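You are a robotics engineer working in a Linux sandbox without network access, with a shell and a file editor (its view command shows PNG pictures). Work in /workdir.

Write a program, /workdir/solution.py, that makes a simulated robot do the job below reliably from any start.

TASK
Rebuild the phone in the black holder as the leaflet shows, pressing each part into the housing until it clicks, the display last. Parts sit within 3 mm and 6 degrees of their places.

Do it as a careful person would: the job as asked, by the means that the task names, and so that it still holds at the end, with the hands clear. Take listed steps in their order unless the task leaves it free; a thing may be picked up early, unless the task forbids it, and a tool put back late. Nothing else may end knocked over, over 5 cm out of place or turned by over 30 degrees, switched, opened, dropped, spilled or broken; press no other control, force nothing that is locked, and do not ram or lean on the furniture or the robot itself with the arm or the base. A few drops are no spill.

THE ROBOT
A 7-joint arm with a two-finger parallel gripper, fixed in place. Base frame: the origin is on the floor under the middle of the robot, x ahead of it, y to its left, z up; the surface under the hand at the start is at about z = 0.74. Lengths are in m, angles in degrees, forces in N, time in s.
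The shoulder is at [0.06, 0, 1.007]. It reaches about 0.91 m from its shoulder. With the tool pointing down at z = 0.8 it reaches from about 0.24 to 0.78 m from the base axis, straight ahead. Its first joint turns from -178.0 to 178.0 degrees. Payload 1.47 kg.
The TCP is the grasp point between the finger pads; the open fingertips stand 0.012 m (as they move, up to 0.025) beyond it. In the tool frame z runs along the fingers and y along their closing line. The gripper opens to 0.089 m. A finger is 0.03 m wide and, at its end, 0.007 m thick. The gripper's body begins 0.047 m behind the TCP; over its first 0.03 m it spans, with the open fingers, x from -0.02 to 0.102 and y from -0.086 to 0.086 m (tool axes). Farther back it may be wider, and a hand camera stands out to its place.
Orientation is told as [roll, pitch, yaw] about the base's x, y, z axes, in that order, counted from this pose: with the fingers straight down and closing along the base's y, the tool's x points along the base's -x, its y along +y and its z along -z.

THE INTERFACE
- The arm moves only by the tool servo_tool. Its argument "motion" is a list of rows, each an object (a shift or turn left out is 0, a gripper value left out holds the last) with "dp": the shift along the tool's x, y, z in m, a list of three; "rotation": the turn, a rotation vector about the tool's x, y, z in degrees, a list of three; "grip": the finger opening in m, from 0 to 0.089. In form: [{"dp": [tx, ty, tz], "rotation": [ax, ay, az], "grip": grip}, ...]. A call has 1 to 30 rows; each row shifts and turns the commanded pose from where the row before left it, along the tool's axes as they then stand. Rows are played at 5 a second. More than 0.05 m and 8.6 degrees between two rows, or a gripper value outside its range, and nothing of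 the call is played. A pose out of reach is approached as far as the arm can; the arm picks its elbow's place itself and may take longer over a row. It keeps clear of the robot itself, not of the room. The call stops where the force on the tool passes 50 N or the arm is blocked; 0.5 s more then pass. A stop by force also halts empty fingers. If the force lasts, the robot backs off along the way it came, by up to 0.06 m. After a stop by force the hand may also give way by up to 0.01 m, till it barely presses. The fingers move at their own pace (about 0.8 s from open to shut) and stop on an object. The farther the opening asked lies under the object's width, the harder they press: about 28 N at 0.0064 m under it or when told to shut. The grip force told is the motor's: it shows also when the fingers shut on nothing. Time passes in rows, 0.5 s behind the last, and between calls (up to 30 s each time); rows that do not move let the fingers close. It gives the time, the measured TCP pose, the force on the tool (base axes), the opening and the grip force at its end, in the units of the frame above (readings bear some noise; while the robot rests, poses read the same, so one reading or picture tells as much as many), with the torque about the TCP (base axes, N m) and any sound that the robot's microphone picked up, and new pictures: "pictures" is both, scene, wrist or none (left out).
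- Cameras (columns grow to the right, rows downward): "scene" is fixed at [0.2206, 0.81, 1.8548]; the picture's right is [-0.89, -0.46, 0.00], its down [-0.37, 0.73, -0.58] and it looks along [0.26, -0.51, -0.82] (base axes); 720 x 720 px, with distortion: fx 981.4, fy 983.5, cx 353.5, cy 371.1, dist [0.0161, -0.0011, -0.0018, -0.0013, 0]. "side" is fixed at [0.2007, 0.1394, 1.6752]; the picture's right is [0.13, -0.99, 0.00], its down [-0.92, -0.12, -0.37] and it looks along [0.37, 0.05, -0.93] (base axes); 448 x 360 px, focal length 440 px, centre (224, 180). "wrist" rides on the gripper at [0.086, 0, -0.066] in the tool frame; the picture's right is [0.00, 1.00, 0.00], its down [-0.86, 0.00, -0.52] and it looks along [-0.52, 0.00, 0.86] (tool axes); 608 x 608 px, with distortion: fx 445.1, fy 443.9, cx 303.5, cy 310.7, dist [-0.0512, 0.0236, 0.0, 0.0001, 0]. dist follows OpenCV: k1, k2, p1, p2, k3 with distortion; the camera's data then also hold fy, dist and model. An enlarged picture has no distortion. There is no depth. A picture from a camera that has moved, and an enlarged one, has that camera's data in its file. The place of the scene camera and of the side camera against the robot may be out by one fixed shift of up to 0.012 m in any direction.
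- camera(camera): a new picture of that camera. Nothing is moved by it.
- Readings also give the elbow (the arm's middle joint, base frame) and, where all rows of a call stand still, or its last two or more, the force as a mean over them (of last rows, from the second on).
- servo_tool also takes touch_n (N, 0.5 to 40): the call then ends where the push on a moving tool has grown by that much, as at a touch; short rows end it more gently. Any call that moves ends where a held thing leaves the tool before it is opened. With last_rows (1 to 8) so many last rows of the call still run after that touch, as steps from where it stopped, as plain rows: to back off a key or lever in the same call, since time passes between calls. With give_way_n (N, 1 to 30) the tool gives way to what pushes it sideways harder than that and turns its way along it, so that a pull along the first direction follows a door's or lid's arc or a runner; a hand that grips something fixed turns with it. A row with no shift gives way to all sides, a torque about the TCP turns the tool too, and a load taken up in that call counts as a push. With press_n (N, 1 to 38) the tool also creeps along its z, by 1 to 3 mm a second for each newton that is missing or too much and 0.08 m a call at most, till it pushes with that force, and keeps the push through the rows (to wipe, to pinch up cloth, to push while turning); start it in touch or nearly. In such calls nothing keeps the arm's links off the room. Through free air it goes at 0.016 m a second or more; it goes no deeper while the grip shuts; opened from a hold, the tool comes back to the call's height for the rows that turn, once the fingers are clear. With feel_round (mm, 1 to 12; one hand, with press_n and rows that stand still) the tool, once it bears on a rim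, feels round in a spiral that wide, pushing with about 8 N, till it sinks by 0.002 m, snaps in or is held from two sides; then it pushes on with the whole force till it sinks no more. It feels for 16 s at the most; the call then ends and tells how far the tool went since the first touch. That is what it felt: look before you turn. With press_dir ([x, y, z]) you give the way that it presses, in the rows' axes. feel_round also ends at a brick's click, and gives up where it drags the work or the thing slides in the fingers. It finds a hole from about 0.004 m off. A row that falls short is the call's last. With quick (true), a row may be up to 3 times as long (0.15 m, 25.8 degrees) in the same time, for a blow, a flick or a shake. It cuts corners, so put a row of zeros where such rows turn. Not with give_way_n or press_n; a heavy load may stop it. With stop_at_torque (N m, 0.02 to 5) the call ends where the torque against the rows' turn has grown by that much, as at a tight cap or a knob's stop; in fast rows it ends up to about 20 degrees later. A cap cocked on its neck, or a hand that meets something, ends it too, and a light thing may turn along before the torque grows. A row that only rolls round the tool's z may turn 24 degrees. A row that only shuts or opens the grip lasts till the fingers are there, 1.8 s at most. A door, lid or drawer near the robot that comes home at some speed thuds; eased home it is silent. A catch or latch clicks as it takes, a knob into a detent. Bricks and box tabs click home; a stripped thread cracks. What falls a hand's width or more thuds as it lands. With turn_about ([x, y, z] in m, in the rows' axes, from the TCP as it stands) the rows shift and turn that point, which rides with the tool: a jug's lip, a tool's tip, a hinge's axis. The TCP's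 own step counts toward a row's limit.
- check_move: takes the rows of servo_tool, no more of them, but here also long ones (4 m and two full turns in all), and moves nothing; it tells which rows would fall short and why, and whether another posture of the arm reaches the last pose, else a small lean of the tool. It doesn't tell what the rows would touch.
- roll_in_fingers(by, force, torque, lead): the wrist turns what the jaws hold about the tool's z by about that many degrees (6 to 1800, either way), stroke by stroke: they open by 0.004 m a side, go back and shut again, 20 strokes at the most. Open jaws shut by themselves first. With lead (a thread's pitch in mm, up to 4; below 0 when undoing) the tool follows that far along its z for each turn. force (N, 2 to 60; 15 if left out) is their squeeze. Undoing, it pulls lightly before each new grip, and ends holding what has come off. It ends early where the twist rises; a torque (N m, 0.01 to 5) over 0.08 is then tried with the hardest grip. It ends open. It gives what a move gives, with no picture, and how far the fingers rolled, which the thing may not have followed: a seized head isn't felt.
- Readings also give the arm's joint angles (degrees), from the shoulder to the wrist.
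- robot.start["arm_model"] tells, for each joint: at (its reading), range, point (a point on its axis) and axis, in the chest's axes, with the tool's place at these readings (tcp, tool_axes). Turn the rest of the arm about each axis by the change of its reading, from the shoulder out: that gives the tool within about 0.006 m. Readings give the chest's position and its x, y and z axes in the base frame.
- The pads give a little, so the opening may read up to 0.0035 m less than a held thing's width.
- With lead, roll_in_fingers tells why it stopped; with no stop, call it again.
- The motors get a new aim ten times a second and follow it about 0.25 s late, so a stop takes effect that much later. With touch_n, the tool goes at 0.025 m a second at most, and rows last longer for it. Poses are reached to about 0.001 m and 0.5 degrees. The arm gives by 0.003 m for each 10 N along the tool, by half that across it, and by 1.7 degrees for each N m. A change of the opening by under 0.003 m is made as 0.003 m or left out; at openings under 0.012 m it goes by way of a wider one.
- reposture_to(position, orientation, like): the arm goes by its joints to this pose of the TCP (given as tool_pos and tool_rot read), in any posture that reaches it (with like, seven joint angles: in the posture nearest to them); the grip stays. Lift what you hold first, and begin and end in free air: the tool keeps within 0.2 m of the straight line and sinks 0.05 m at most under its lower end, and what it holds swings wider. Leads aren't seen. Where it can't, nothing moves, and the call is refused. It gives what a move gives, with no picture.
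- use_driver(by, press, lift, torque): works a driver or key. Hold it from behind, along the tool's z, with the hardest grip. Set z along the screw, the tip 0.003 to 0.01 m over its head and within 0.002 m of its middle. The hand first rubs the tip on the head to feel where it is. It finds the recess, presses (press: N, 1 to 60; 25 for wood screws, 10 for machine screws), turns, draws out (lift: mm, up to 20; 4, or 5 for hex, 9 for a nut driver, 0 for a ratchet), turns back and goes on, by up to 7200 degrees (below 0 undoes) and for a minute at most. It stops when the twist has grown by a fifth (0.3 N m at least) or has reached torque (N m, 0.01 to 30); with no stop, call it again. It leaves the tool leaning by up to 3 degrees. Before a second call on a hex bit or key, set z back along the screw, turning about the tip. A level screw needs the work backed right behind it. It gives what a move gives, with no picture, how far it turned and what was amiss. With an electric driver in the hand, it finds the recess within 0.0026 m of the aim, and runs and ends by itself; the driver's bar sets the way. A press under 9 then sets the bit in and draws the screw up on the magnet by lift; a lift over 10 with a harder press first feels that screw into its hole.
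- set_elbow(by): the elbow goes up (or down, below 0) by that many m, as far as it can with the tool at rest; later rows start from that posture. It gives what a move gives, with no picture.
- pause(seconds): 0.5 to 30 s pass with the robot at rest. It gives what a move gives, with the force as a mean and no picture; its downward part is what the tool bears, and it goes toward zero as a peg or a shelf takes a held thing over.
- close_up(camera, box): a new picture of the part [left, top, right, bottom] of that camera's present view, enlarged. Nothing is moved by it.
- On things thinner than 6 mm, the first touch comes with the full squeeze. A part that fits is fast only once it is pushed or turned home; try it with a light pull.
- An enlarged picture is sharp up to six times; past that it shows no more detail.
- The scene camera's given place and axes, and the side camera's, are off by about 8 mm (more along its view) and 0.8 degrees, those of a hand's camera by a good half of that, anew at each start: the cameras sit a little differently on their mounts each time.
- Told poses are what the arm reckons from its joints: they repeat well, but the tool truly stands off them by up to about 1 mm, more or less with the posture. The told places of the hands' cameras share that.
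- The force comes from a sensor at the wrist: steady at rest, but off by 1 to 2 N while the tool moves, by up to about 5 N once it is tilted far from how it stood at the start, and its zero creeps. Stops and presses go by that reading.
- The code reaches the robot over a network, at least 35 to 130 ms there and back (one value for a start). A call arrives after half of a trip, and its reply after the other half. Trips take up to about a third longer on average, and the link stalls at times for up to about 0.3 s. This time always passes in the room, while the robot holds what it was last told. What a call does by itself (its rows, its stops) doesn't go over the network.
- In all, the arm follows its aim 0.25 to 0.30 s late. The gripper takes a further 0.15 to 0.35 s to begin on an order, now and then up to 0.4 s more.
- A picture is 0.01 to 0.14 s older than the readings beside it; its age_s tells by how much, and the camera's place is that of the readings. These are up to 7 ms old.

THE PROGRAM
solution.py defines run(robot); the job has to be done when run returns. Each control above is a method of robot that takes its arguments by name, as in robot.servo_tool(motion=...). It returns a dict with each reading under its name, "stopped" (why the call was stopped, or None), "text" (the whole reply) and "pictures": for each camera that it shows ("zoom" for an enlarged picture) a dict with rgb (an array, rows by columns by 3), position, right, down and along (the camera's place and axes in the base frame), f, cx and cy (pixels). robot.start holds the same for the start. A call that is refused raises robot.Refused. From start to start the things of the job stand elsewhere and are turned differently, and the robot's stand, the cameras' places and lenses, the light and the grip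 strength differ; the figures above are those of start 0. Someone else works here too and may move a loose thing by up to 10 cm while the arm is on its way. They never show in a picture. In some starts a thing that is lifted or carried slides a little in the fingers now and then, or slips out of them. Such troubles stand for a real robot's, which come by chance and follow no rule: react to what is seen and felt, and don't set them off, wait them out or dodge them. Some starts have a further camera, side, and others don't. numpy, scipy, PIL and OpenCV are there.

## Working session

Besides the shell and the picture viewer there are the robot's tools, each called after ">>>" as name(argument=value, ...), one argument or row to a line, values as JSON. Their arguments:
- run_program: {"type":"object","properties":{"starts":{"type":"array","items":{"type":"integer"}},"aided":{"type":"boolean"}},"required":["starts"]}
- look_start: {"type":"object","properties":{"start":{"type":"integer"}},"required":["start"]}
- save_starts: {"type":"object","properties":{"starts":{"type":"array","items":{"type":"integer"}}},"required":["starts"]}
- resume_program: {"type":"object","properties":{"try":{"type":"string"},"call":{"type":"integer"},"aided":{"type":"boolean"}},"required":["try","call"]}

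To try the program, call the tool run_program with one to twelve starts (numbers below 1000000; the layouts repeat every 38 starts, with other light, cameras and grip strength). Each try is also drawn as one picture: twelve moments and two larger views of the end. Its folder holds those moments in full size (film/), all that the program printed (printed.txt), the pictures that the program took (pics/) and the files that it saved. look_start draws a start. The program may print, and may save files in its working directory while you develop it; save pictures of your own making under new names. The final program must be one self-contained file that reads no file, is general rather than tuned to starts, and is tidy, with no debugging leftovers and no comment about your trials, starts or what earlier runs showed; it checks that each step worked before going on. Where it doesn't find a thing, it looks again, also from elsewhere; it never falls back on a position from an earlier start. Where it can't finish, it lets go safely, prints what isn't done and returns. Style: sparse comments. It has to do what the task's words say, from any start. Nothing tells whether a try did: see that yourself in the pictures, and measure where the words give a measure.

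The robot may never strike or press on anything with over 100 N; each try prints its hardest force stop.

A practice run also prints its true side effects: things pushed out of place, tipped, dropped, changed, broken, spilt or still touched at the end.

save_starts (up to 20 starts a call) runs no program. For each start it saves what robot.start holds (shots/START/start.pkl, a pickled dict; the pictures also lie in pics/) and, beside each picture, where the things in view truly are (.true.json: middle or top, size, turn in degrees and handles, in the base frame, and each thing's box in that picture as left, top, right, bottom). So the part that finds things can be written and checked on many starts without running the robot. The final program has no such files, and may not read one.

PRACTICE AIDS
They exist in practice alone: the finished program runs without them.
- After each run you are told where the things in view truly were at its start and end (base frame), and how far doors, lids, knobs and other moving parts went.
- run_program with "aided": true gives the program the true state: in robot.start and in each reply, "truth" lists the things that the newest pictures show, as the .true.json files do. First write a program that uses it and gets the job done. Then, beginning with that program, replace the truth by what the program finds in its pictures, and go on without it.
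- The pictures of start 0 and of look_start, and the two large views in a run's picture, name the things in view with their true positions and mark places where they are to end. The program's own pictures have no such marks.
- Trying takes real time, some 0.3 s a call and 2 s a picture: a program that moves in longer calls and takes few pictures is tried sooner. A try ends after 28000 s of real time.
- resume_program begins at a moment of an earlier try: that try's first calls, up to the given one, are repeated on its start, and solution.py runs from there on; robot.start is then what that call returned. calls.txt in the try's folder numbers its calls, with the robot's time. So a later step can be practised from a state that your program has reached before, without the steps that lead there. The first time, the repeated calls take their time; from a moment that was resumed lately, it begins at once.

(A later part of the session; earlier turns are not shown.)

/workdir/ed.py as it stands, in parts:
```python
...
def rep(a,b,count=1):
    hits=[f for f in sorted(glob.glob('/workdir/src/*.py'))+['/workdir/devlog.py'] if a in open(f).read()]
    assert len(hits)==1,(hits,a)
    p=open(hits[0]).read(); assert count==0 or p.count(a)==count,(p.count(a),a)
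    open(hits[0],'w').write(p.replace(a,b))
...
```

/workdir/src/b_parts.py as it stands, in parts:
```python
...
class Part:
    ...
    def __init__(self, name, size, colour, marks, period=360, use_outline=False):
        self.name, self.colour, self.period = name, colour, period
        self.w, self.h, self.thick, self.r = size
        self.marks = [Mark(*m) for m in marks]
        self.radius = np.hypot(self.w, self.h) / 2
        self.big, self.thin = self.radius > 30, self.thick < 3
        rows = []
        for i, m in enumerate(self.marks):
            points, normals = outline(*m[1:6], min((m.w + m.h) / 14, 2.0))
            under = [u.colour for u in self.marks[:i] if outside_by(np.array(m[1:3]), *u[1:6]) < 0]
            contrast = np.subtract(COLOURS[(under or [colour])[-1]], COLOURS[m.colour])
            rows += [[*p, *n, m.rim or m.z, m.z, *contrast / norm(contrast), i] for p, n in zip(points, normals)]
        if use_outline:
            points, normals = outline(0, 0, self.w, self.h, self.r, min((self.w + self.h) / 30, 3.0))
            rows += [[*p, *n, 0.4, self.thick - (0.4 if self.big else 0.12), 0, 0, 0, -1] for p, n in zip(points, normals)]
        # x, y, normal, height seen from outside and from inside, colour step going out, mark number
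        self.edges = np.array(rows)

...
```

```bash
cd /workdir && cat src/f_job.py; cat build.py devlog.py inject.py
```

```text
# ---------------------------------------------------------------- grasps

# facing: where the hand camera points, in the part's frame; offset: along that way; pitch: the lean about the
# closing line; roll: the share of the part's sideways tilt that the hand follows; slack: the spare opening.
Style = namedtuple("Style", "facing offset pitch roll slack")
Grasp = namedtuple("Grasp", "style tool width opening slant")

DEPTH = 4.3  # how far the fingertips pass a part's top
PROUD = 1.3  # how far a part stands out before it clicks
# These are pressed with the fingertips along the phone, the others across it, clear of the holder's posts.
LENGTHWISE = (HOUSING, BOARD, BATTERY, SHIELD, DISPLAY)


def grasp_at(part, pose, style):
    width = part.w if style.facing % 180 else part.h
    frame = pose @ turn(z=style.facing)
    ahead, side = frame[:3, 0], frame[:3, 1]
    slope = np.degrees(np.arcsin(side[2]))
    axes = turn(z=heading(side) - 90) @ turn(x=180 + style.roll * slope) @ turn(y=style.pitch)
    slant = np.arcsin(axes[:3, 2] @ ahead)
    # A slanted pad bears near its lower corner only.
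    lead = np.sign(slant) * min(FINGER, 1 / max(np.tan(abs(slant)), 0.01)) - 1.5 * np.sin(slant)
    corner = apply(inv(axes) @ frame, lattice([style.offset - lead], [-width / 2, width / 2], [part.thick - DEPTH]))
    sides = apply(inv(axes) @ frame, lattice([style.offset], [-width / 2, width / 2], [0, part.thick]))[:, 1]
    width = np.ptp(sides)
    tool = axes @ shift(corner[:, 0].mean() + FINGER * np.sign(slant), sides.mean(), corner[:, 2].max() - tip_length(width))
    return Grasp(style, tool, width, min(width + style.slack, 88.8), slant)


def bite(grasp, short):
    """How much of the pads meets the part if the fingers stop this much short; slanted pads reach lower."""
    return DEPTH - max(short, 0) - 1.9 * np.cos(grasp.slant) ** 2


def seating(bench, part, hold, width, sink):
    """The cost and the turn of the easiest way to lay a part that is held so into its place."""
    options = []
    for yaw in range(0, 360, part.period or 90):
        tool = bench.seat(part) @ turn(z=yaw) @ hold
        along = abs(tool[:3, 1] @ bench.holder[:3, 0]) > 0.7
        cost = strain(tool) + 3 * bench.overhang(tool, width + 25) + 2 * max(sink(fingertips(tool, width, 4)), 0)
        options.append((cost + 3 * (along != (part in LENGTHWISE)), yaw))
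    return min(options)


def parking_cost(part):
    return 80 if part.thin else 30


def plan_grasp(bench, part, failed, direct):
    """The best way to take the part; direct asks for one that lets it go straight into the phone."""
    pose, options = bench.places[part], []
    for facing in (0, 90, 180, 270):
        length, width = (part.h, part.w) if facing % 180 else (part.w, part.h)
        offsets = np.linspace(-27, 27, 7) if length > 70 else [0]
        rolls = (1, 0.5, 0) if tilt_of(pose) > 4 else [1]
        for style in itertools.product([facing] * (width < 84), offsets, range(-42, 61, 6), rolls, (10, 5)):
            style = Style(*style)
            cost = 0.15 * abs(style.offset) + 0.3 * abs(style.pitch) + 6 * (1 - style.roll) + 3 * (style.slack < 10) + 4 * (width > 70)
            cost += sum(40 / (1 + abs(style.offset - f.offset) / 10 + abs(style.pitch - f.pitch) / 30) for f in failed if f.facing == facing)
            options.append((cost, style))
    sink, sink_at_seat = bench.relief(pose, part), bench.relief(bench.seat(part), part)
    best = np.inf, None
    for cost, style in sorted(options):
        if cost >= best[0]:
            break
        grasp = grasp_at(part, pose, style)
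        body = apply(grasp.tool, lattice([-20, 108], [-60, 60], [-47]))[:, 2].min()
        cost += strain(grasp.tool) + 0.15 * bench.overhang(grasp.tool, grasp.opening) + 5 * max(bench.table + 26 - body, 0)
        if cost < best[0]:
            short = max(sink(fingertips(grasp.tool, grasp.width, grasp.opening - grasp.width)), 0)
            cost += 6 * short + 25 * max(1.5 - bite(grasp, short), 0)
            if direct and cost < best[0]:
                straight = seating(bench, part, inv(pose) @ shift(z=short) @ grasp.tool, grasp.width, sink_at_seat)[0]
                cost += min(straight if style.roll == 1 else np.inf, parking_cost(part))
            best = min(best, (cost, style))
    log("plan", part, best, to_vector(pose))  #DEV
    return grasp_at(part, pose, best[1])


# ---------------------------------------------------------------- the job

class Job:
    def __init__(self, robot):
        self.robot = robot
        self.hand = Hand(robot)
        self.bench = Bench(robot, self.hand)
        self.held = self.width = self.hold = None
        self.failed, self.clicks, self.misplaced = [], 0, False

    # ------------------------------------------------------------ taking and carrying

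    def held_pose(self):
        return self.hand.pose @ inv(self.hold)

    def mark_let_go(self):
        part, pose = self.held, level(self.held_pose())
        self.bench.places[part] = lying(*pose[:2, 3], self.bench.floor(part, pose), yaw_of(pose))
        self.held, self.misplaced = None, False

    def check_hold(self):
        part = self.held
        if self.hand.opening < self.width - 2.5 or self.hand.squeeze < 1:
            self.mark_let_go()
            raise Trouble(f"the {part} slipped out")

    def carry(self, goal):
        try:
            self.bench.go(goal, step=25)
        finally:
            self.check_hold()

    def release(self, slack):
        self.mark_let_go()
        self.hand.grip(self.width + slack)
        self.hand.rise(12, 6)

    def find_height(self, part, pose, style):
        """Corrects the height of a part that lies flat: by touch if it is small and free, else by what it lies on."""
        hand, bench = self.hand, self.bench
        floor = bench.floor(part, pose)
        if not part.big:
            tool = grasp_at(part, pose, style).tool
            tool = shift(z=max(pose[2, 3], floor) + part.thick - lowest(tool, 0)) @ tool
            tips = fingertips(tool, 0, 2)
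            if (bench.ground(tips, part) - floor <= tips[:, 2] - tips[:, 2].min() + part.thick / 2).all():
                hand.settle(shift(z=8) @ tool, 2, 2, grip=0)
                touched = hand.feel_down(16)
                floor = hand.tip - part.thick
                log("touch", floor - pose[2, 3])  #DEV
                hand.rise(6)
                if not touched:
                    raise Trouble(f"the {part} was not felt")
                return bench.lens.at_height(level(pose), floor)
        return bench.lens.at_height(level(pose), floor) if -6 < pose[2, 3] - floor < 3 else pose

    def approach(self, part, direct):
        """Stands over the part, wherever it lies by now, and returns the grasp to use."""
        hand, bench = self.hand, self.bench
        for attempt in range(3):
            if attempt or part not in bench.places:
                bench.hunt(part)
            grasp = plan_grasp(bench, part, self.failed, direct)
            self.failed.append(grasp.style)
            bench.go(shift(z=29) @ grasp.tool, grip=grasp.opening + 20)
            self.failed.pop()
            pose = bench.sight(part, bench.places[part], 15, least=0.5)
            if pose is not None:
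                bench.places[part] = self.find_height(part, pose, grasp.style) if tilt_of(pose) < (1.5 if part.big else 5) else pose
                grasp = plan_grasp(bench, part, self.failed, direct)
                self.failed.append(grasp.style)
                if gap(hand.aim, grasp.tool)[1] > 8 or norm(hand.aim[:2, 3] - grasp.tool[:2, 3]) > 10:
                    bench.go(shift(z=25) @ grasp.tool, grip=grasp.opening)
                return grasp
        raise Trouble(f"the {part} is not where it was seen")

    def pick(self, part, direct=True):
        """Lifts the part. Returns whether it sits squarely in the fingers."""
        hand, bench = self.hand, self.bench
        grasp = self.approach(part, direct)
        pose = bench.places[part]
        flat = not part.big and tilt_of(pose) < 5
        hand.settle(shift(*10.5 * pose[:3, 2]) @ grasp.tool, grip=grasp.opening)
        hand.grip(grasp.opening)
        seen = bench.sight(part, pose, 4, LEVEL if flat else FREE)
        if seen is None or gap(seen, pose)[0] > 7:
            raise Trouble(f"the {part} is no longer where it was")
        pose = bench.places[part] = seen
        grasp = grasp_at(part, pose, grasp.style)
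        hand.settle(shift(*7.5 * pose[:3, 2]) @ grasp.tool, 0.7, 2)
        if hand.move(grasp.tool, 1, touch_n=2.5):
            hand.settle(grasp.tool, 0.6, 0.6)
        purchase = bite(grasp, hand.pose[2, 3] - grasp.tool[2, 3])
        log("depth", DEPTH - hand.pose[2, 3] + grasp.tool[2, 3], purchase, hand.force)  #DEV
        if purchase < -0.5:
            raise Trouble(f"something is in the fingers' way at the {part}")
        hand.grip(grasp.width - 3)
        if part.big and purchase > 1.5:
            hand.grip(grasp.width - 6.2)
        self.held, self.width, self.hold = part, grasp.width, inv(pose) @ hand.pose
        hand.rise(22, 8)
        if part is not BATTERY and tilt_of(pose) < 5 and pose[2, 3] > bench.floor(part, pose) + 4:
            bench.pedestals.append(Block(level(pose), part.w - 3, part.h - 3))
        self.check_hold()
        self.failed.pop()
        del bench.places[part]
        self.look_in_hand()
        return flat or part.big and grasp.style.roll == 1

    def look_in_hand(self):
        part, guess = self.held, self.held_pose()
        pose = self.bench.sight(part, guess, *((8, FREE, 0.55) if part.big else (4, LEVEL, 0.33)))
        if pose is not None:
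            if not part.big and gap(guess, pose)[1] < 15:
                pose[:3, :3] = guess[:3, :3]
            self.hold = inv(pose) @ self.hand.pose

    def park(self):
        """Lays the held part on a clear patch of the table, turned as in the phone."""
        hand, bench, part = self.hand, self.bench, self.held
        # The fingers are to be level, even if the part is not square in them.
        closing = self.hold[:3, 1]
        hold = turn(*np.degrees(np.cross(closing, closing * [1, 1, 0]))) @ self.hold
        options = []
        for spot in apply(bench.holder, lattice(range(-160, 161, 20), range(-260, -79, 20), [0])):
            rgb, clear, points = from_above(bench.overview, shift(*spot), 140, 140, 0.3)
            near = norm(points - spot) < max(part.radius + 5, 55)
            cost = rgb[near].std(0).mean() + 30 * (1 - clear[near].mean()) + 20 * (bench.ground(points[near]).max() - bench.table)
            cost += 0.1 * norm(spot - bench.holder[:3, 3]) + 0.1 * max(420 - norm(spot[:2] - SHOULDER[:2]), 0)
            options.append((cost, tuple(spot)))
        spot = min(options)[1]
        goals = {yaw: lying(*spot, yaw_of(bench.holder) + yaw) @ hold for yaw in range(-180, 180, 15)}
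        goal = goals[min(goals, key=lambda yaw: strain(goals[yaw]) + (yaw / 60) ** 2)]
        self.carry(shift(z=30) @ goal)
        touched = hand.feel_down(36, 3)
        self.check_hold()
        if not touched:
            raise Trouble(f"there was nothing to lay the {part} on")
        self.release(8)

    # ------------------------------------------------------------ fitting

    def watch_phone(self):
        """Finds the phone anew, or the holder while that is empty."""
        bench = self.bench
        model, guess = (HOLDER, bench.holder) if bench.phone is None else (assembly(bench.fitted), bench.phone)
        view = bench.look(model.corners(guess, 5))
        view.hide(self.held.corners(self.held_pose(), 1))
        fit = max((fit_pose([view], model, guess, RAISED, reach) for reach in (1.2, 3)), key=lambda f: f.agreement)
        log("phone", to_vector(inv(guess) @ fit.pose), fit.agreement, fit.visible)  #DEV
        if fit.agreement > 0.5 and bench.phone is None:
            bench.holder = fit.pose
        elif fit.agreement > 0.5:
            bench.phone = fit.pose

    def lay_in(self):
        hand, bench, part = self.hand, self.bench, self.held
        posts = bench.holder[2, 3] + POST_HEIGHT
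        hover = max(8.5 if part is HOUSING else 6, posts + 2 - lowest(bench.seat(part) @ self.hold, self.width))
        self.carry(shift(z=hover + 2) @ bench.seat(part) @ self.hold)
        if part is not DISPLAY:
            self.watch_phone()
        for attempt in range(6):
            self.look_in_hand()
            off = to_vector(inv(bench.seat(part)) @ self.held_pose())
            log("over", off)  #DEV
            if attempt and norm(off[:2]) + np.radians(abs(off[5])) * part.radius < 0.55:
                break
            hand.settle(shift(z=hover) @ bench.seat(part) @ self.hold, 0.35)
            self.check_hold()
        hand.feel_down(hover + 3)
        self.check_hold()
        log("put", to_vector(inv(bench.seat(part)) @ self.held_pose()))  #DEV
        self.release(4)

    def lies_right(self, part):
        """Looks whether a part that was let go over its place lies in it. One that can't be made out is left to the touch."""
        bench = self.bench
        seat = bench.seat(part) @ shift(z=0 if part is HOUSING else PROUD)
        pose = bench.sight(part, seat, 8, FREE if part.big else LEVEL, 0.5 if part.marks else 0.8)
        if pose is None:
            return not part.big
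        bench.places[part] = pose
        off = inv(seat) @ bench.lens.at_height(pose, seat[2, 3])
        askew = abs(wrap(yaw_of(off), part.period)) if part.period else 0
        return norm(off[:2, 3]) < 2.5 and max(askew, tilt_of(off)) < (2 if part is HOUSING else 4 if part.big else 12)

    def press(self, part):
        """Presses on the part's place with shut fingers. Returns whether the part has clicked."""
        hand, bench = self.hand, self.bench
        facing = 90 if part in LENGTHWISE else 180 * (abs(yaw_of(inv(bench.phone) @ hand.pose)) > 90)
        tool = bench.seat(part) @ lying(-3.7 if part in (LINK, COVER) else 0, 0, part.thick + tip_length(0), facing) @ turn(x=180)
        if gap(hand.aim, tool)[1] > 10:
            bench.go(shift(z=20) @ tool, grip=0)
        hand.settle(shift(z=9) @ tool, grip=0)
        hand.grip(0)
        if hand.feel_down(12) and hand.pose[2, 3] < tool[2, 3] + PROUD + 2:
            log("felt", hand.pose[2, 3] - tool[2, 3])  #DEV
            hand.push(42 if part is DISPLAY else 27, lambda: hand.clicks > self.clicks)
        hand.settle(shift(z=18) @ tool, 2, 2)
        return hand.clicks > self.clicks

    def install(self, part):
        """One attempt at a part. Returns whether it is in."""
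        bench = self.bench
        if self.misplaced or part not in bench.places or gap(bench.places[part], bench.seat(part))[0] > 8:
            square = self.pick(part)
            cost, yaw = seating(bench, part, self.hold, self.width, bench.relief(bench.seat(part), part))
            if not square or cost > parking_cost(part):
                self.park()
                return False
            self.hold = turn(z=yaw) @ self.hold
            self.lay_in()
        self.misplaced = not (self.lies_right(part) and (part is HOUSING or self.press(part)))
        if self.misplaced:
            log("TROUBLE misplaced")  #DEV
            print(f"Trying again: the {part} did not go in.")
            return False
        pose = bench.places.pop(part)
        if part is HOUSING:
            bench.phone = level(pose)
        else:
            bench.fitted.append(part)
        return True

    def clear_battery(self):
        """Takes the battery aside if it lies on or next to the holder or another part."""
        bench = self.bench
        if BATTERY not in bench.places:
            bench.hunt(BATTERY)
        others = [block_of(HOLDER, bench.holder), *bench.unnamed]
        others += [block_of(part, pose) for part, pose in bench.places.items() if part is not BATTERY]
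        points = grid_on(bench.places[BATTERY], BATTERY.w, BATTERY.h, 0.25)
        if len(bench.places) <= len(SEATS) or min(beyond(block, points).min() for block in others) < 22:
            self.pick(BATTERY, direct=False)
            self.park()
        return True

    # ------------------------------------------------------------ the whole

    def let_go(self):
        if self.held:
            self.hand.feel_down(80, 3)
            self.release(6)
        self.hand.rise(15)
        self.hand.grip(self.hand.opening + 15)

    def persist(self, step, *args):
        self.failed, self.clicks, self.misplaced = [], self.hand.clicks, False
        for _ in range(10):
            try:
                if step(*args):
                    return
            except (Trouble, self.robot.Refused) as trouble:
                print(f"Trying again: {trouble}.")
                log("TROUBLE", trouble)  #DEV
                if "nowhere" in str(trouble): raise  #DEV
                self.let_go()
        raise Trouble("a step kept failing")

    def rebuild(self):
        self.bench.survey()
        checkpoint(self, "survey")  #DEV
        self.persist(self.clear_battery)
        for part in [HOUSING, *SEATS]:
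            checkpoint(self, part.name)  #DEV
            self.persist(self.install, part)

    def withdraw(self):
        self.let_go()
        self.hand.move(shift(z=100) @ self.bench.drawn_back(self.hand.aim, self.hand.opening), touch_n=8)


def run(robot):
    job = Job(robot)
    for step in (job.rebuild, job.withdraw):
        try:
            step()
        except (Trouble, robot.Refused) as trouble:
            print(f"Stopped: {trouble}.")
    left = [HOUSING] * (job.bench.phone is None) + [part for part in SEATS if part not in job.bench.fitted]
    print(f"Not fitted: {', '.join(map(str, left))}." if left else "The phone is rebuilt.")
"""build.py final | build.py [stop=NAME] [state=RUN:NAME] [exp=FILE]"""
import sys,glob,base64,zlib,pickle,re
src=''.join(open(f).read() for f in sorted(glob.glob('src/*.py')))
if sys.argv[1:]==['final']:
    out=''.join(l for l in src.splitlines(True) if '#DEV' not in l)
else:
    o=dict(a.split('=') for a in sys.argv[1:]); st=''
    if 'state' in o:
        r,n=o['state'].split(':'); raw=open(f'runs/{r}/state_{n}.pkl','rb').read(); st=base64.b64encode(zlib.compress(raw)).decode(); print('resume call',pickle.loads(raw)['n'])
    out=src+open('devlog.py').read()+f"STOP_AT={o.get('stop','').replace('_',' ')!r}\nSTATE={st!r}\n"+(open(o['exp']).read() if 'exp' in o else '')
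compile(out,'solution.py','exec'); open('solution.py','w').write(out)

# ---- development only
import pickle, base64, zlib, traceback
np.set_printoptions(precision=2, suppress=True, linewidth=250, legacy='1.25')
_LOG = open('log.txt', 'w', buffering=1); _CALLS = open('moves.txt', 'w', buffering=1)
_S = dict(t=0, n=0, pic=0, truth={})
def _r(a):
    if isinstance(a, (float, np.floating)): return round(float(a), 2)
    if isinstance(a, (list, tuple)): return [_r(x) for x in a]
    if isinstance(a, np.ndarray): return _r(a.tolist())
    if isinstance(a, dict): return {k: _r(v) for k, v in a.items()}
    return a
def log(*a): print(f"[{_S['t']:.0f} c{_S['n']} p{_S['pic']}]", *map(_r, a), file=_LOG)
def log_reply(h, r):
    _S['t'] = r['time_s']
    print(f"[{_S['t']} c{_S['n']}]", h.pose[:3, 3], 'tip', round(h.tip, 2), 'tw', round(twist_of(h.pose)), 'F', h.force, 'g', round(h.opening, 1), r['finger_force'], np.round(h.joints).astype(int), r.get('heard', ''), (r['stopped'] or '')[:70], file=_CALLS)
def log_view(v, r):
    _S['pic'] += 1
    d = {k: x for k, x in v.__dict__.items() if k not in ('rgb', 'blurred', 'clear')}
    d['jpg'] = cv2.imencode('.jpg', np.uint8(v.rgb), [cv2.IMWRITE_JPEG_QUALITY, 97, cv2.IMWRITE_JPEG_SAMPLING_FACTOR, cv2.IMWRITE_JPEG_SAMPLING_FACTOR_444])[1]; d['mask'] = cv2.imencode('.png', v.clear)[1]
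    d['truth'] = r.get('truth')
    pickle.dump(d, open(f"v{_S['pic']}.pkl", 'wb'))
def log_case(*a): pickle.dump(a, open(f"c{_S['pic']}.pkl", 'wb'))
class _Counting:
    def __init__(s, robot): s._r = robot; s.start = robot.start; s.Refused = robot.Refused
    def __getattr__(s, name):
        f = getattr(s._r, name)
        def call(**k):
            _S['n'] += 1
            return f(**k)
        return call
class _Stop(Exception): pass
_ALL = {p.name: p for p in [HOUSING, *SEATS]}
def checkpoint(job, name):
    b = job.bench
    st = {k: v for k, v in b.__dict__.items() if k not in ('robot', 'hand', 'lens', 'overview', 'unknown', 'places', 'fitted', 'trays', 'pedestals', 'unnamed')}
    st.update(trays=[tuple(t) for t in b.trays], blocks=[tuple(t) for t in b.pedestals], unnamed=[tuple(t) for t in b.unnamed], places={p.name: v for p, v in b.places.items()}, fitted=[p.name for p in b.fitted],
              lens={k: getattr(b.lens, k) for k in ('f', 'centre', 'dist')}, aim=job.hand.aim, n=_S['n'], name=name,
              overview=dict({k: getattr(b.overview, k) for k in ('f', 'centre', 'dist', 'pose')}, jpg=cv2.imencode('.jpg', np.uint8(b.overview.rgb))[1]))
    pickle.dump(st, open('state_' + name.replace(' ', '_') + '.pkl', 'wb'))
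    log('=====', name)
    if name == STOP_AT: raise _Stop()
def _restore(robot):
    st = pickle.loads(zlib.decompress(base64.b64decode(STATE)))
    def view(d):
        v = View.__new__(View); v.__dict__.update(d); v.blurred = {}
        v.rgb = np.float32(cv2.imdecode(d['jpg'], 1)) if 'jpg' in d else np.zeros((608, 608, 3), np.float32); v.clear = np.ones((608, 608), np.uint8); return v
    robot.start['pictures'] = {'wrist': dict(rgb=np.zeros((608, 608, 3)), position=[0, 0, 0], right=[1, 0, 0], down=[0, 1, 0], along=[0, 0, 1], f=1, cx=0, cy=0)}
    job = Job(robot); _S['n'] = st.pop('n'); job.hand.aim = st.pop('aim'); name = st.pop('name')
    st.update(trays=[Block(*t) for t in st['trays']], pedestals=[Block(*t) for t in st['blocks']], unnamed=[Block(*t) for t in st.get('unnamed', [])], places={_ALL[k]: v for k, v in st['places'].items()}, fitted=[_ALL[k] for k in st['fitted']], lens=view(st['lens']), overview=view(st['overview']))
    job.bench.__dict__.update(st); job.bench.chart()
    return job, name
_run = run
def run(robot):
    robot = _Counting(robot)
    try:
        if not STATE: return _run(robot)
        job, name = _restore(robot)
        if 'experiment' in globals(): return experiment(job)
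        if name == 'survey': job.persist(job.clear_battery); name = 'housing'
        names = list(_ALL)
        for n in names[names.index(name):]:
            checkpoint(job, n); job.persist(job.install, _ALL[n])
    except _Stop: pass
    except Exception:
        log('CRASH', traceback.format_exc()); print('CRASH',traceback.format_exc()[-150:])

# development only: drops each part once on its way to the phone
_rng = np.random.default_rng(); _done = set(); _lay, _persist = Job.lay_in, Job.persist
def _lay_in(self):
    h, b, part = self.hand, self.bench, self.held
    if part not in _done:
        _done.add(part); up = lambda p: shift(z=b.table + TRAVEL_HEIGHT - lowest(p, 20)) @ p
        h.move(up(h.aim)); way = h.line(up(b.seat(part) @ self.hold), 25); f = _rng.uniform(0.05, 1.05)
        a, c = to_polar(h.aim), to_polar(way[-1]); h.move(from_polar(*a + (c - a) * min(f, 1)), 25)
        h.grip(self.width + 8); h.move(from_polar(*a + (c - a) * min(f + _rng.uniform(0, .3), 1)), 25); h.grip(self.width - 5)
        log('INJECT', f); self.check_hold()
    _lay(self)
def _pers(self, step, *args):
    try: _persist(self, step, *args)
    except Trouble as t:
        log('FAILED', t); _print('FAILED', args); self.let_go()
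        if args[0] is HOUSING: raise
Job.lay_in, Job.persist = _lay_in, _pers
_print = print
def print(*a, **k):
    if k or 'CRASH' in str(a): _print(*a, **k)
```

```bash
cd /workdir && cat ed.py && python - <<'E'
from ed import *
rep("self.big, self.thin = self.radius > 30, self.thick < 3","self.big, self.thin = self.h > 60, self.thick < 3")
E
python build.py && grep -n "self.big" src/b_parts.py
```

```text
import glob
def rep(a,b,count=1):
    hits=[f for f in sorted(glob.glob('/workdir/src/*.py'))+['/workdir/devlog.py'] if a in open(f).read()]
    assert len(hits)==1,(hits,a)
    p=open(hits[0]).read(); assert count==0 or p.count(a)==count,(p.count(a),a)
    open(hits[0],'w').write(p.replace(a,b))
def cut(a,b,new):
    hits=[f for f in sorted(glob.glob('/workdir/src/*.py')) if a in open(f).read()]
    assert len(hits)==1,(hits,a)
    p=open(hits[0]).read(); assert p.count(a)==1,a; i=p.index(a); j=p.index(b,i+1) if b else len(p)
    open(hits[0],'w').write(p[:i]+new+p[j:])
47:        self.big, self.thin = self.h > 60, self.thick < 3
56:            rows += [[*p, *n, 0.4, self.thick - (0.4 if self.big else 0.12), 0, 0, 0, -1] for p, n in zip(points, normals)]
```

>>> run_program(
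  starts=[0],
)

```text
start 0: the program ran to its end; ended at 723 s after 570 calls; force stops 0; side effects: none; picture: runs/026_start0/film.png
truly, at the start (base frame, m): phone housing middle [0.67, 0.32, 0.755], turned -88.0 degrees; main board middle [0.675, 0.475, 0.754], turned -88.0 degrees; flat battery middle [0.436, 0.208, 0.742], turned -168.0 degrees; main camera middle [0.665, -0.041, 0.754], turned -79.0 degrees; earpiece middle [0.595, -0.047, 0.754], turned -89.0 degrees; selfie camera middle [0.67, -0.095, 0.754], turned -90.0 degrees; loudspeaker middle [0.503, 0.025, 0.754], turned -80.0 degrees; charging module middle [0.51, -0.044, 0.754], turned -91.0 degrees; vibration motor middle [0.6, -0.102, 0.754], turned -85.0 degrees; shield can middle [0.545, 0.31, 0.753], turned -86.0 degrees; display link middle [0.545, 0.365, 0.753], turned -95.0 degrees; link cover middle [0.545, 0.42, 0.752], turned -87.0 degrees; motor bracket middle [0.545, 0.48, 0.752], turned -94.0 degrees; display panel middle [0.628, 0.038, 0.752], turned -87.0 degrees; green wide plug middle [0.432, -0.363, 0.744], turned -90.0 degrees; small parts board middle [0.588, -0.027, 0.746], turned -85.0 degrees
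truly, at the end (base frame, m): phone housing middle [0.61, 0.19, 0.757], turned -90.0 degrees; main board middle [0.613, 0.173, 0.758], turned -90.0 degrees; flat battery middle [0.613, 0.202, 0.758], turned -90.0 degrees; main camera middle [0.664, 0.171, 0.758], turned 90.0 degrees; earpiece middle [0.665, 0.191, 0.758], turned 89.0 degrees; loudspeaker middle [0.559, 0.173, 0.758], turned 90.0 degrees; charging module middle [0.559, 0.194, 0.758], turned -90.0 degrees; shield can middle [0.605, 0.173, 0.76], turned -92.0 degrees; link cover middle [0.641, 0.173, 0.761], turned -91.0 degrees; motor bracket middle [0.559, 0.201, 0.76], turned 90.0 degrees; display panel middle [0.61, 0.19, 0.762], turned -90.0 degrees; large parts board middle [0.625, 0.395, 0.746], turned -90.0 degrees; small parts board middle [0.588, -0.027, 0.746], turned -85.0 degrees; phone leaflet middle [0.873, 0.267, 0.873], turned -91.0 degrees
The phone is rebuilt.
```

```bash
cd /workdir && cat lg.py tr.py; python lg.py 026_start0 'depth|put|felt|push|TROUBLE|====' | cut -c1-170; python build.py exp=inject.py
```

```text
import sys,re
run=sys.argv[1]; pat=sys.argv[2] if len(sys.argv)>2 else '.'; sec=sys.argv[3] if len(sys.argv)>3 else None
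cur='start'
for l in open(f'runs/{run}/log.txt'):
    if '=====' in l: cur=l.split('===== ')[1].strip()
    if (sec is None or re.fullmatch(sec,cur)) and re.search(pat,l): print(re.sub(r'-?0\.0\b(?!\d)','0',l.rstrip()).replace(', ',' ')[:200])
import sys,re,glob
# troubles with the moves before them
pat=sys.argv[2] if len(sys.argv)>2 else 'slipped'; nb=int(sys.argv[3]) if len(sys.argv)>3 else 3; nm=int(sys.argv[4]) if len(sys.argv)>4 else 3
f=lambda l: re.sub(r'\s+',' ',re.sub(r'-?0\.0\b(?!\d)','0',l.rstrip()).replace(', ',' '))[:150]
for d in sorted(glob.glob(f'runs/{sys.argv[1]}*')):
    L=open(d+'/log.txt').readlines(); M=open(d+'/moves.txt').readlines(); k=0
    for i,l in enumerate(L):
        if 'TROUBLE' in l and re.search(pat,l) and k<2:
            k+=1; print('##',d[5:],f(l)); c=int(re.search(r' c(\d+)',l)[1])
            for x in L[max(i-nb,0):i]: print('  ',f(x))
            for m in [m for m in M if int(re.search(r' c(\d+)',m)[1])<=c][-nm:] if nm else []: print('     ',re.sub(r'\[[ \d-]+\]','',f(m))[:135])
[56 c48 p28] ===== survey
[56 c48 p28] ===== housing
[72 c57 p30] depth 4.28 2.38 [-0.02 -0.38 0.02]
[98 c78 p34] put [-0.02 -0.44 0.58 0.16 -0.06 0.07]
[100 c81 p35] ===== main board
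[114 c91 p37] depth 4.27 2.7 [-0.08 -0.21 0.09]
[131 c107 p42] put [-0.14 -0.15 5.61 -0.26 -0.1 0.09]
[143 c116 p43] felt 1.26
[148 c120 p43] push [1.14 -0.33 1.8 0.12 0.45 0.13] [-4.22 -0.97 15.43] True
[150 c122 p43] ===== battery
[163 c132 p45] depth 4.26 2.36 [-0.23 -0.25 0.09]
[178 c147 p50] put [0.14 0.19 3.09 -0.25 -0.16 0.12]
[186 c153 p51] felt 1.26
[190 c156 p51] push [1.24 -0.49 1.5 -0.1 0.15 0.1] [-2.99 -1.02 12.73] True
[192 c158 p51] ===== selfie camera
[210 c171 p53] depth 4.04 2.16 [-0.17 -0.26 0.15]
[225 c184 p57] put [-0.24 0.33 2.92 0 0 0.08]
[233 c190 p58] felt 1.57
[236 c193 p58] push [0.58 1.03 1.9 -0.4 -0.08 0.06] [-3.2 -1.06 10.71] True
[238 c195 p58] ===== earpiece
[259 c208 p60] depth 4.14 2.24 [-0.27 -0.16 0.18]
[276 c222 p64] put [-0.67 0.05 4.46 0 0.1 -0.2]
[284 c228 p65] felt 1.12
[288 c231 p65] push [0.2 1.38 1.4 -0.45 0.23 -0.05] [-3.21 -1.19 10.7] True
[290 c233 p65] ===== main camera
[312 c247 p67] depth 4.74 2.42 [-0.16 0.1 0.03]
[326 c258 p71] put [-0.67 0.56 3.17 0.1 0.1 -0.22]
[334 c264 p72] felt 1.16
[337 c267 p72] push [0.2 0.27 1.7 -0.15 0.18 -0.15] [-3.5 -0.53 9.77] True
[339 c269 p72] ===== vibration motor
[357 c282 p74] depth 3.8 1.9 [-0.55 0.02 0.18]
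[376 c298 p78] put [0.01 0.41 3.57 -0.4 0 0.16]
[384 c304 p79] felt 0.78
[386 c306 p79] push [0.46 0.88 1.4 -0.25 -0.07 -0.02] [-3.53 -1.25 9.46] True
[388 c308 p79] ===== charging module
[406 c321 p81] depth 4.5 2.4 [-0.42 -0.18 0.47]
[422 c335 p85] put [-0.25 -0.09 5.51 0.3 0.1 0.19]
[430 c341 p86] felt 1.29
[433 c344 p86] push [0.44 0.22 1.7 -0.45 0.1 0.03] [-3.82 -1.31 12.57] True
[435 c346 p86] ===== loudspeaker
[456 c359 p88] depth 3.83 1.95 [-0.54 -0.08 0.36]
[472 c372 p92] put [-0.35 -0.26 2.94 0 -0.2 0.18]
[480 c378 p93] felt 1.06
[484 c381 p93] push [-0.25 0.81 1.6 -0.1 0.05 0] [-3.96 -2.39 13.1] True
[486 c383 p93] ===== display link
[504 c397 p95] depth 4.21 2.33 [-0.55 -0.38 0.04]
[518 c410 p99] put [-0.56 0.56 4.02 0 -0.2 0.06]
[526 c416 p100] felt 0.6
[526 c416 p100] push [-0.21 0.01 0 -0.15 -0.15 0.12] [-0.7 -0.3 0.1] True
[528 c418 p100] ===== shield can
[547 c432 p102] depth 4.59 2.42 [-0.74 -0.21 0.13]
[562 c448 p108] put [0.01 0.35 2.42 0.2 -0.1 0.1]
[575 c457 p109] felt 1.61
[579 c460 p109] push [0.38 0.14 1.7 0.18 0.3 -0.08] [-4.8 -1.18 11.36] True
[581 c462 p109] ===== motor bracket
[600 c475 p111] depth 4.06 2.16 [-0.99 -0.21 0.22]
[614 c486 p115] put [-0.31 0.23 2.67 0 -0.2 0.28]
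[622 c492 p116] felt 1.2
[623 c493 p116] push [0.42 0.21 1.4 -0.02 0.18 -0.12] [-0.87 0.15 3.41] True
[625 c495 p116] ===== link cover
[644 c508 p118] depth 4.06 2.16 [-0.66 -0.26 0.32]
[656 c519 p122] put [0.02 -0.28 4.24 -0.1 0.1 0.01]
[664 c525 p123] felt 0.54
[664 c525 p123] push [0.29 0.21 0 0.15 0 -0.03] [-0.9 0 0.9] True
[667 c527 p123] ===== display
[682 c538 p125] depth 4.47 2.4 [-0.86 -0.32 0.2]
[700 c554 p129] put [-0.22 -0.04 0.63 0.02 -0.05 0.2]
[708 c560 p130] felt 1.04
[714 c565 p130] push [-0.26 -0.51 1.8 0.02 0.32 0.19] [-8.33 -2.66 20.52] True
```

>>> run_program(
  starts=[4,1,2,5],
)

```text
start 4: the program ran to its end; ended at 1683 s after 1227 calls; force stops 0; side effects: none; picture: runs/027_start4/film.png
truly, at the start (base frame, m): phone housing middle [0.647, 0.33, 0.755], turned -72.0 degrees; main board middle [0.609, 0.481, 0.754], turned -72.0 degrees; flat battery middle [0.731, 0.545, 0.742], turned -159.0 degrees; main camera middle [0.549, -0.039, 0.754], turned -116.0 degrees; earpiece middle [0.49, -0.002, 0.754], turned -126.0 degrees; selfie camera middle [0.52, -0.086, 0.754], turned -127.0 degrees; loudspeaker middle [0.46, 0.111, 0.754], turned -117.0 degrees; charging module middle [0.423, 0.052, 0.754], turned -128.0 degrees; vibration motor middle [0.46, -0.048, 0.754], turned -122.0 degrees; shield can middle [0.53, 0.286, 0.753], turned -70.0 degrees; display link middle [0.515, 0.339, 0.753], turned -79.0 degrees; link cover middle [0.499, 0.391, 0.752], turned -71.0 degrees; motor bracket middle [0.483, 0.449, 0.752], turned -78.0 degrees; display panel middle [0.567, 0.046, 0.752], turned -124.0 degrees; large parts board middle [0.583, 0.39, 0.746], turned -74.0 degrees; small parts board middle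 [0.496, 0.018, 0.746], turned -122.0 degrees
truly, at the end (base frame, m): phone housing middle [0.61, 0.19, 0.757], turned -90.0 degrees; main board middle [0.612, 0.173, 0.758], turned -90.0 degrees; flat battery middle [0.613, 0.202, 0.758], turned -90.0 degrees; main camera middle [0.663, 0.171, 0.758], turned -92.0 degrees; earpiece middle [0.665, 0.191, 0.758], turned -92.0 degrees; loudspeaker middle [0.481, 0.137, 0.746], turned 59.0 degrees; charging module middle [0.559, 0.194, 0.758], turned -90.0 degrees; shield can middle [0.604, 0.173, 0.76], turned -91.0 degrees; link cover middle [0.64, 0.173, 0.761], turned 90.0 degrees; motor bracket middle [0.559, 0.201, 0.76], turned -90.0 degrees; display panel middle [0.61, 0.19, 0.762], turned -90.0 degrees; large parts board middle [0.583, 0.39, 0.746], turned -74.0 degrees; small parts board middle [0.496, 0.018, 0.746], turned -122.0 degrees; phone leaflet middle [0.904, 0.178, 0.873], turned -90.0 degrees
FAILED (loudspeaker,)

start 1: the program ran to its end; ended at 1991 s after 1460 calls; force stops 0; side effects: none; picture: runs/027_start1/film.png
truly, at the start (base frame, m): phone housing middle [0.463, -0.533, 0.755], turned -156.0 degrees; main board middle [0.609, -0.479, 0.754], turned -156.0 degrees; flat battery middle [0.582, -0.526, 0.752], turned 55.0 degrees; main camera middle [0.037, -0.645, 0.754], turned -167.0 degrees; earpiece middle [0.028, -0.576, 0.754], turned -177.0 degrees; selfie camera middle [-0.017, -0.652, 0.754], turned -178.0 degrees; loudspeaker middle [0.097, -0.481, 0.754], turned -168.0 degrees; charging module middle [0.028, -0.49, 0.754], turned -179.0 degrees; vibration motor middle [-0.026, -0.583, 0.754], turned -173.0 degrees; shield can middle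 [0.407, -0.421, 0.753], turned -154.0 degrees; display link middle [0.458, -0.4, 0.753], turned -163.0 degrees; link cover middle [0.509, -0.38, 0.752], turned -155.0 degrees; motor bracket middle [0.565, -0.357, 0.752], turned -162.0 degrees; display panel middle [0.115, -0.605, 0.752], turned -175.0 degrees; large parts board middle [0.516, -0.463, 0.746], turned -158.0 degrees; small parts board middle [0.048, -0.568, 0.746], turned -173.0 degrees
truly, at the end (base frame, m): phone housing middle [0.29, -0.56, 0.757], turned 180.0 degrees; main board middle [0.273, -0.563, 0.758], turned 180.0 degrees; flat battery middle [0.302, -0.563, 0.758], turned 180.0 degrees; main camera middle [0.173, -0.626, 0.745], turned -158.0 degrees; earpiece middle [0.291, -0.615, 0.758], turned 180.0 degrees; selfie camera middle [-0.017, -0.652, 0.754], turned -178.0 degrees; loudspeaker middle [0.097, -0.481, 0.754], turned -168.0 degrees; charging module middle [0.028, -0.49, 0.754], turned -179.0 degrees; shield can middle [0.407, -0.421, 0.753], turned -154.0 degrees; display link middle [0.458, -0.4, 0.753], turned -163.0 degrees; link cover middle [0.272, -0.591, 0.761], turned 176.0 degrees; motor bracket middle [0.345, -0.461, 0.74], turned 3.0 degrees; display panel middle [0.29, -0.56, 0.763], turned -180.0 degrees; phone leaflet middle [0.218, -0.826, 0.873], turned -179.0 degrees; small parts board middle [0.048, -0.568, 0.746], turned -173.0 degrees; large parts board middle [0.516, -0.463, 0.746], turned -158.0 degrees
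FAILED (selfie camera,)
FAILED (main camera,)
FAILED (vibration motor,)
FAILED (charging module,)
FAILED (loudspeaker,)
FAILED (display link,)
FAILED (shield can,)
FAILED (motor bracket,)
FAILED (display,)

start 2: the program ran to its end; ended at 296 s after 196 calls; force stops 0; side effects: none; picture: runs/027_start2/film.png
truly, at the start (base frame, m): phone housing middle [0.672, 0.243, 0.755], turned -109.0 degrees; main board middle [0.733, 0.385, 0.754], turned -109.0 degrees; flat battery middle [0.786, 0.413, 0.75], turned 126.0 degrees; main camera middle [0.701, -0.145, 0.754], turned -77.0 degrees; earpiece middle [0.632, -0.153, 0.754], turned -87.0 degrees; selfie camera middle [0.708, -0.2, 0.754], turned -88.0 degrees; loudspeaker middle [0.538, -0.083, 0.754], turned -78.0 degrees; charging module middle [0.546, -0.153, 0.754], turned -89.0 degrees; vibration motor middle [0.638, -0.208, 0.754], turned -83.0 degrees; shield can middle [0.552, 0.278, 0.753], turned -107.0 degrees; display link middle [0.572, 0.33, 0.753], turned -116.0 degrees; link cover middle [0.592, 0.381, 0.752], turned -108.0 degrees; motor bracket middle [0.613, 0.437, 0.752], turned -115.0 degrees; display panel middle [0.662, -0.067, 0.752], turned -85.0 degrees; green wide plug middle [0.482, -0.463, 0.744], turned -90.0 degrees; small parts board middle [0.625, -0.134, 0.746], turned -83.0 degrees
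truly, at the end (base frame, m): phone housing middle [0.66, 0.1, 0.761], turned -92.0 degrees; main board middle [0.733, 0.385, 0.754], turned -109.0 degrees; flat battery middle [0.46, 0.129, 0.742], turned -150.0 degrees; main camera middle [0.701, -0.145, 0.754], turned -77.0 degrees; earpiece middle [0.632, -0.153, 0.754], turned -87.0 degrees; selfie camera middle [0.708, -0.2, 0.754], turned -88.0 degrees; loudspeaker middle [0.538, -0.083, 0.754], turned -78.0 degrees; charging module middle [0.546, -0.153, 0.754], turned -89.0 degrees; vibration motor middle [0.638, -0.208, 0.754], turned -83.0 degrees; shield can middle [0.552, 0.278, 0.753], turned -107.0 degrees; display link middle [0.572, 0.33, 0.753], turned -116.0 degrees; link cover middle [0.592, 0.381, 0.752], turned -108.0 degrees; motor bracket middle [0.613, 0.437, 0.752], turned -115.0 degrees; display panel middle [0.662, -0.067, 0.752], turned -85.0 degrees
FAILED (housing,)

start 5: the program ran to its end; ended at 1916 s after 1298 calls; force stops 0; side effects: none; picture: runs/027_start5/film.png
truly, at the start (base frame, m): phone housing middle [0.288, -0.617, 0.755], turned -179.0 degrees; main board middle [0.443, -0.626, 0.754], turned -179.0 degrees; flat battery middle [0.253, -0.297, 0.742], turned 77.0 degrees; main camera middle [-0.011, -0.645, 0.754], turned -159.0 degrees; earpiece middle [-0.029, -0.577, 0.754], turned -169.0 degrees; selfie camera middle [-0.064, -0.659, 0.754], turned -170.0 degrees; loudspeaker middle [0.026, -0.474, 0.754], turned -160.0 degrees; charging module middle [-0.042, -0.492, 0.754], turned -171.0 degrees; vibration motor middle [-0.082, -0.591, 0.754], turned -165.0 degrees; shield can middle [0.282, -0.492, 0.753], turned -177.0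 degrees; display link middle [0.337, -0.493, 0.753], turned 174.0 degrees; link cover middle [0.391, -0.495, 0.752], turned -179.0 degrees; motor bracket middle [0.451, -0.496, 0.752], turned 175.0 degrees; display panel middle [0.061, -0.594, 0.752], turned -167.0 degrees; large parts board middle [0.365, -0.574, 0.746], turned 179.0 degrees; small parts board middle [-0.011, -0.567, 0.746], turned -165.0 degrees
truly, at the end (base frame, m): phone housing middle [0.19, -0.56, 0.757], turned -180.0 degrees; main board middle [0.172, -0.562, 0.758], turned 180.0 degrees; flat battery middle [0.201, -0.562, 0.758], turned 180.0 degrees; main camera middle [0.17, -0.613, 0.758], turned 90.0 degrees; earpiece middle [0.191, -0.615, 0.758], turned -180.0 degrees; selfie camera middle [0.097, -0.659, 0.749], turned 93.0 degrees; loudspeaker middle [0.173, -0.508, 0.758], turned 0.0 degrees; charging module middle [0.194, -0.508, 0.758], turned -180.0 degrees; shield can middle [0.172, -0.554, 0.76], turned -180.0 degrees; display link middle [0.309, -0.506, 0.745], turned 177.0 degrees; link cover middle [0.172, -0.59, 0.761], turned -175.0 degrees; motor bracket middle [0.221, -0.509, 0.76], turned -17.0 degrees; display panel middle [0.19, -0.56, 0.763], turned 180.0 degrees; large parts board middle [0.364, -0.575, 0.746], turned 178.0 degrees; small parts board middle [-0.011, -0.567, 0.746], turned -165.0 degrees; phone leaflet middle [0.19, -0.829, 0.873], turned 180.0 degrees
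FAILED (selfie camera,)
FAILED (display link,)
FAILED (motor bracket,)
```

```bash
cd /workdir && for s in 4 1 2 5; do echo "#### $s"; python lg.py 027_start$s 'INJECT|TROUBLE|FAILED|====' | cut -c1-90 | sed 's/TROUBLE //' | awk '{printf "%s | ", $0} END{print ""}' | sed 's/\[[0-9]* c[0-9]* p[0-9]*\] =====/\n==/g; s/\[[0-9]* c[0-9]* /[/g'; done
```

```text
#### 4

== survey | 
== housing | [p31] INJECT 0.14 | [p31] the housing slipped out | 
== main board | [p44] INJECT 0.37 | [p44] the main board slipped out | 
== battery | [p57] INJECT 0.41 | [p57] the battery slipped out | 
== selfie camera | [p73] INJECT 0.2 | [p73] the selfie camera slipped out | 
== earpiece | [p86] INJECT 0.26 | [p86] the earpiece slipped out | 
== main camera | [p99] INJECT 0.77 | [p99] the main camera slipped out | [p100] misplaced | 
== vibration motor | [p113] INJECT 0.85 | [p113] the vibration motor slipped out | 
== charging module | [p126] INJECT 0.61 | [p126] the charging module slipped out | 
== loudspeaker | [p137] INJECT 0.11 | [p137] the loudspeaker slipped out | [p191] the hand did not get where it was going | [p191] the hand did not get where it was going | [p191] the hand did not get where it was going | [p191] the hand did not get where it was going | [p191] the hand did not get where it was going | [p191] the hand did not get where it was going | [p191] the hand did not get where it was going | [p191] the hand did not get where it was going | [p191] the hand did not get where it was going | [p191] FAILED a step kept failing | 
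== display link | [p194] INJECT 0.51 | [p194] the display link slipped out | 
== shield can | [p209] INJECT 0.88 | [p209] the shield can slipped out | [p210] misplaced | 
== motor bracket | [p220] INJECT 0.29 | [p220] the motor bracket slipped out | 
== link cover | [p236] INJECT 0.11 | [p236] the link cover slipped out | 
== display | [p249] INJECT 0.23 | [p249] the display slipped out | 
#### 1

== survey | [p29] the battery slipped out | [p34] the battery slipped out | 
== housing | [p40] INJECT 0.16 | [p40] the housing slipped out | [p47] the hand did not get where it was going | [p52] the housing slipped out | 
== main board | [p56] INJECT 0.77 | [p56] the main board slipped out | 
== battery | [p69] INJECT 1.03 | [p69] the battery slipped out | 
== selfie camera | [p84] the selfie camera slipped out | [p86] the selfie camera is no longer where it was | [p88] the selfie camera slipped out | [p90] the selfie camera slipped out | [p92] the selfie camera is no longer where it was | [p94] the selfie camera slipped out | [p96] something is in the fingers' way at the selfie camera | [p98] the selfie camera is no longer where it was | [p102] the selfie camera was not felt | [p103] the selfie camera was not felt | [p103] FAILED a step kept failing | 
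== earpiece | [p106] INJECT 0.63 | [p106] the earpiece slipped out | [p108] the earpiece is no longer where it was | [p110] the earpiece slipped out | [p112] the earpiece is no longer where it was | 
== main camera | [p125] INJECT 0.42 | [p125] the main camera slipped out | [p160] the main camera is nowhere to be seen | [p160] FAILED the main camera is nowhere to be seen | 
== vibration motor | [p163] INJECT 0.96 | [p163] the vibration motor slipped out | [p164] misplaced | [p202] the hand did not get where it was going | [p202] the hand did not get where it was going | [p202] the hand did not get where it was going | [p202] the hand did not get where it was going | [p202] the hand did not get where it was going | [p202] the hand did not get where it was going | [p202] the hand did not get where it was going | [p202] the hand did not get where it was going | [p202] FAILED a step kept failing | 
== charging module | [p202] the hand did not get where it was going | [p202] the hand did not get where it was going | [p202] the hand did not get where it was going | [p202] the hand did not get where it was going | [p202] the hand did not get where it was going | [p202] the hand did not get where it was going | [p202] the hand did not get where it was going | [p202] the hand did not get where it was going | [p202] the hand did not get where it was going | [p202] the hand did not get where it was going | [p202] FAILED a step kept failing | 
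== loudspeaker | [p202] the hand did not get where it was going | [p202] the hand did not get where it was going | [p202] the hand did not get where it was going | [p202] the hand did not get where it was going | [p202] the hand did not get where it was going | [p202] the hand did not get where it was going | [p202] the hand did not get where it was going | [p202] the hand did not get where it was going | [p202] the hand did not get where it was going | [p202] the hand did not get where it was going | [p202] FAILED a step kept failing | 
== display link | [p202] the hand did not get where it was going | [p202] the hand did not get where it was going | [p202] the hand did not get where it was going | [p202] the hand did not get where it was going | [p202] the hand did not get where it was going | [p202] the hand did not get where it was going | [p202] the hand did not get where it was going | [p202] the hand did not get where it was going | [p202] the hand did not get where it was going | [p202] the hand did not get where it was going | [p202] FAILED a step kept failing | 
== shield can | [p202] the hand did not get where it was going | [p202] the hand did not get where it was going | [p202] the hand did not get where it was going | [p202] the hand did not get where it was going | [p202] the hand did not get where it was going | [p202] the hand did not get where it was going | [p202] the hand did not get where it was going | [p202] the hand did not get where it was going | [p202] the hand did not get where it was going | [p202] the hand did not get where it was going | [p202] FAILED a step kept failing | 
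== motor bracket | [p205] INJECT 0.85 | [p205] the motor bracket slipped out | [p206] misplaced | [p297] the motor bracket is nowhere to be seen | [p297] FAILED the motor bracket is nowhere to be seen | 
== link cover | [p300] INJECT 1.02 | [p300] the link cover slipped out | 
== display | [p304] INJECT 0.8 | [p304] the display slipped out | [p305] misplaced | [p311] the display slipped out | [p321] misplaced | [p321] the hand did not get where it was going | [p321] the hand did not get where it was going | [p321] the hand did not get where it was going | [p322] the hand did not get where it was going | [p330] misplaced | [p339] misplaced | [p339] FAILED a step kept failing | 
#### 2

== survey | 
== housing | [p35] INJECT 0.91 | [p35] the housing slipped out | [p36] misplaced | [p91] the housing is nowhere to be seen | [p91] FAILED the housing is nowhere to be seen | 
#### 5

== survey | 
== housing | [p30] INJECT 0.24 | [p30] the housing slipped out | 
== main board | [p44] INJECT 0.65 | [p44] the main board slipped out | 
== battery | [p57] INJECT 0.81 | [p57] the battery slipped out | [p58] misplaced | 
== selfie camera | [p72] INJECT 0.59 | [p72] the selfie camera slipped out | [p77] the selfie camera slipped out | [p79] the selfie camera slipped out | [p81] the selfie camera slipped out | [p83] the selfie camera slipped out | [p85] something is in the fingers' way at the selfie camera | [p87] the selfie camera is no longer where it was | [p91] the selfie camera was not felt | [p98] the selfie camera is not where it was seen | [p105] the selfie camera is not where it was seen | [p105] FAILED a step kept failing | 
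== earpiece | [p108] INJECT 0.51 | [p108] the earpiece slipped out | 
== main camera | [p121] INJECT 0.9 | [p121] the main camera slipped out | [p122] misplaced | 
== vibration motor | [p136] INJECT 0.7 | [p136] the vibration motor slipped out | [p141] something is in the fingers' way at the vibration motor | [p143] the vibration motor slipped out | 
== charging module | [p153] INJECT 0.66 | [p153] the charging module slipped out | 
== loudspeaker | [p170] INJECT 0.33 | [p170] the loudspeaker slipped out | 
== display link | [p184] INJECT 0.21 | [p184] the display link slipped out | [p220] the display link is nowhere to be seen | [p220] FAILED the display link is nowhere to be seen | 
== shield can | [p223] INJECT 0.44 | [p223] the shield can slipped out | 
== motor bracket | [p237] INJECT 0.62 | [p237] the motor bracket slipped out | [p239] the motor bracket slipped out | [p241] something is in the fingers' way at the motor bracket | [p243] the motor bracket slipped out | [p245] something is in the fingers' way at the motor bracket | [p247] something is in the fingers' way at the motor bracket | [p250] the motor bracket slipped out | [p252] the motor bracket slipped out | [p254] something is in the fingers' way at the motor bracket | [p256] the motor bracket is no longer where it was | [p256] FAILED a step kept failing | 
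== link cover | [p259] INJECT 1.04 | [p259] the link cover slipped out | 
== display | [p263] INJECT 0.58 | [p263] the display slipped out | 
```

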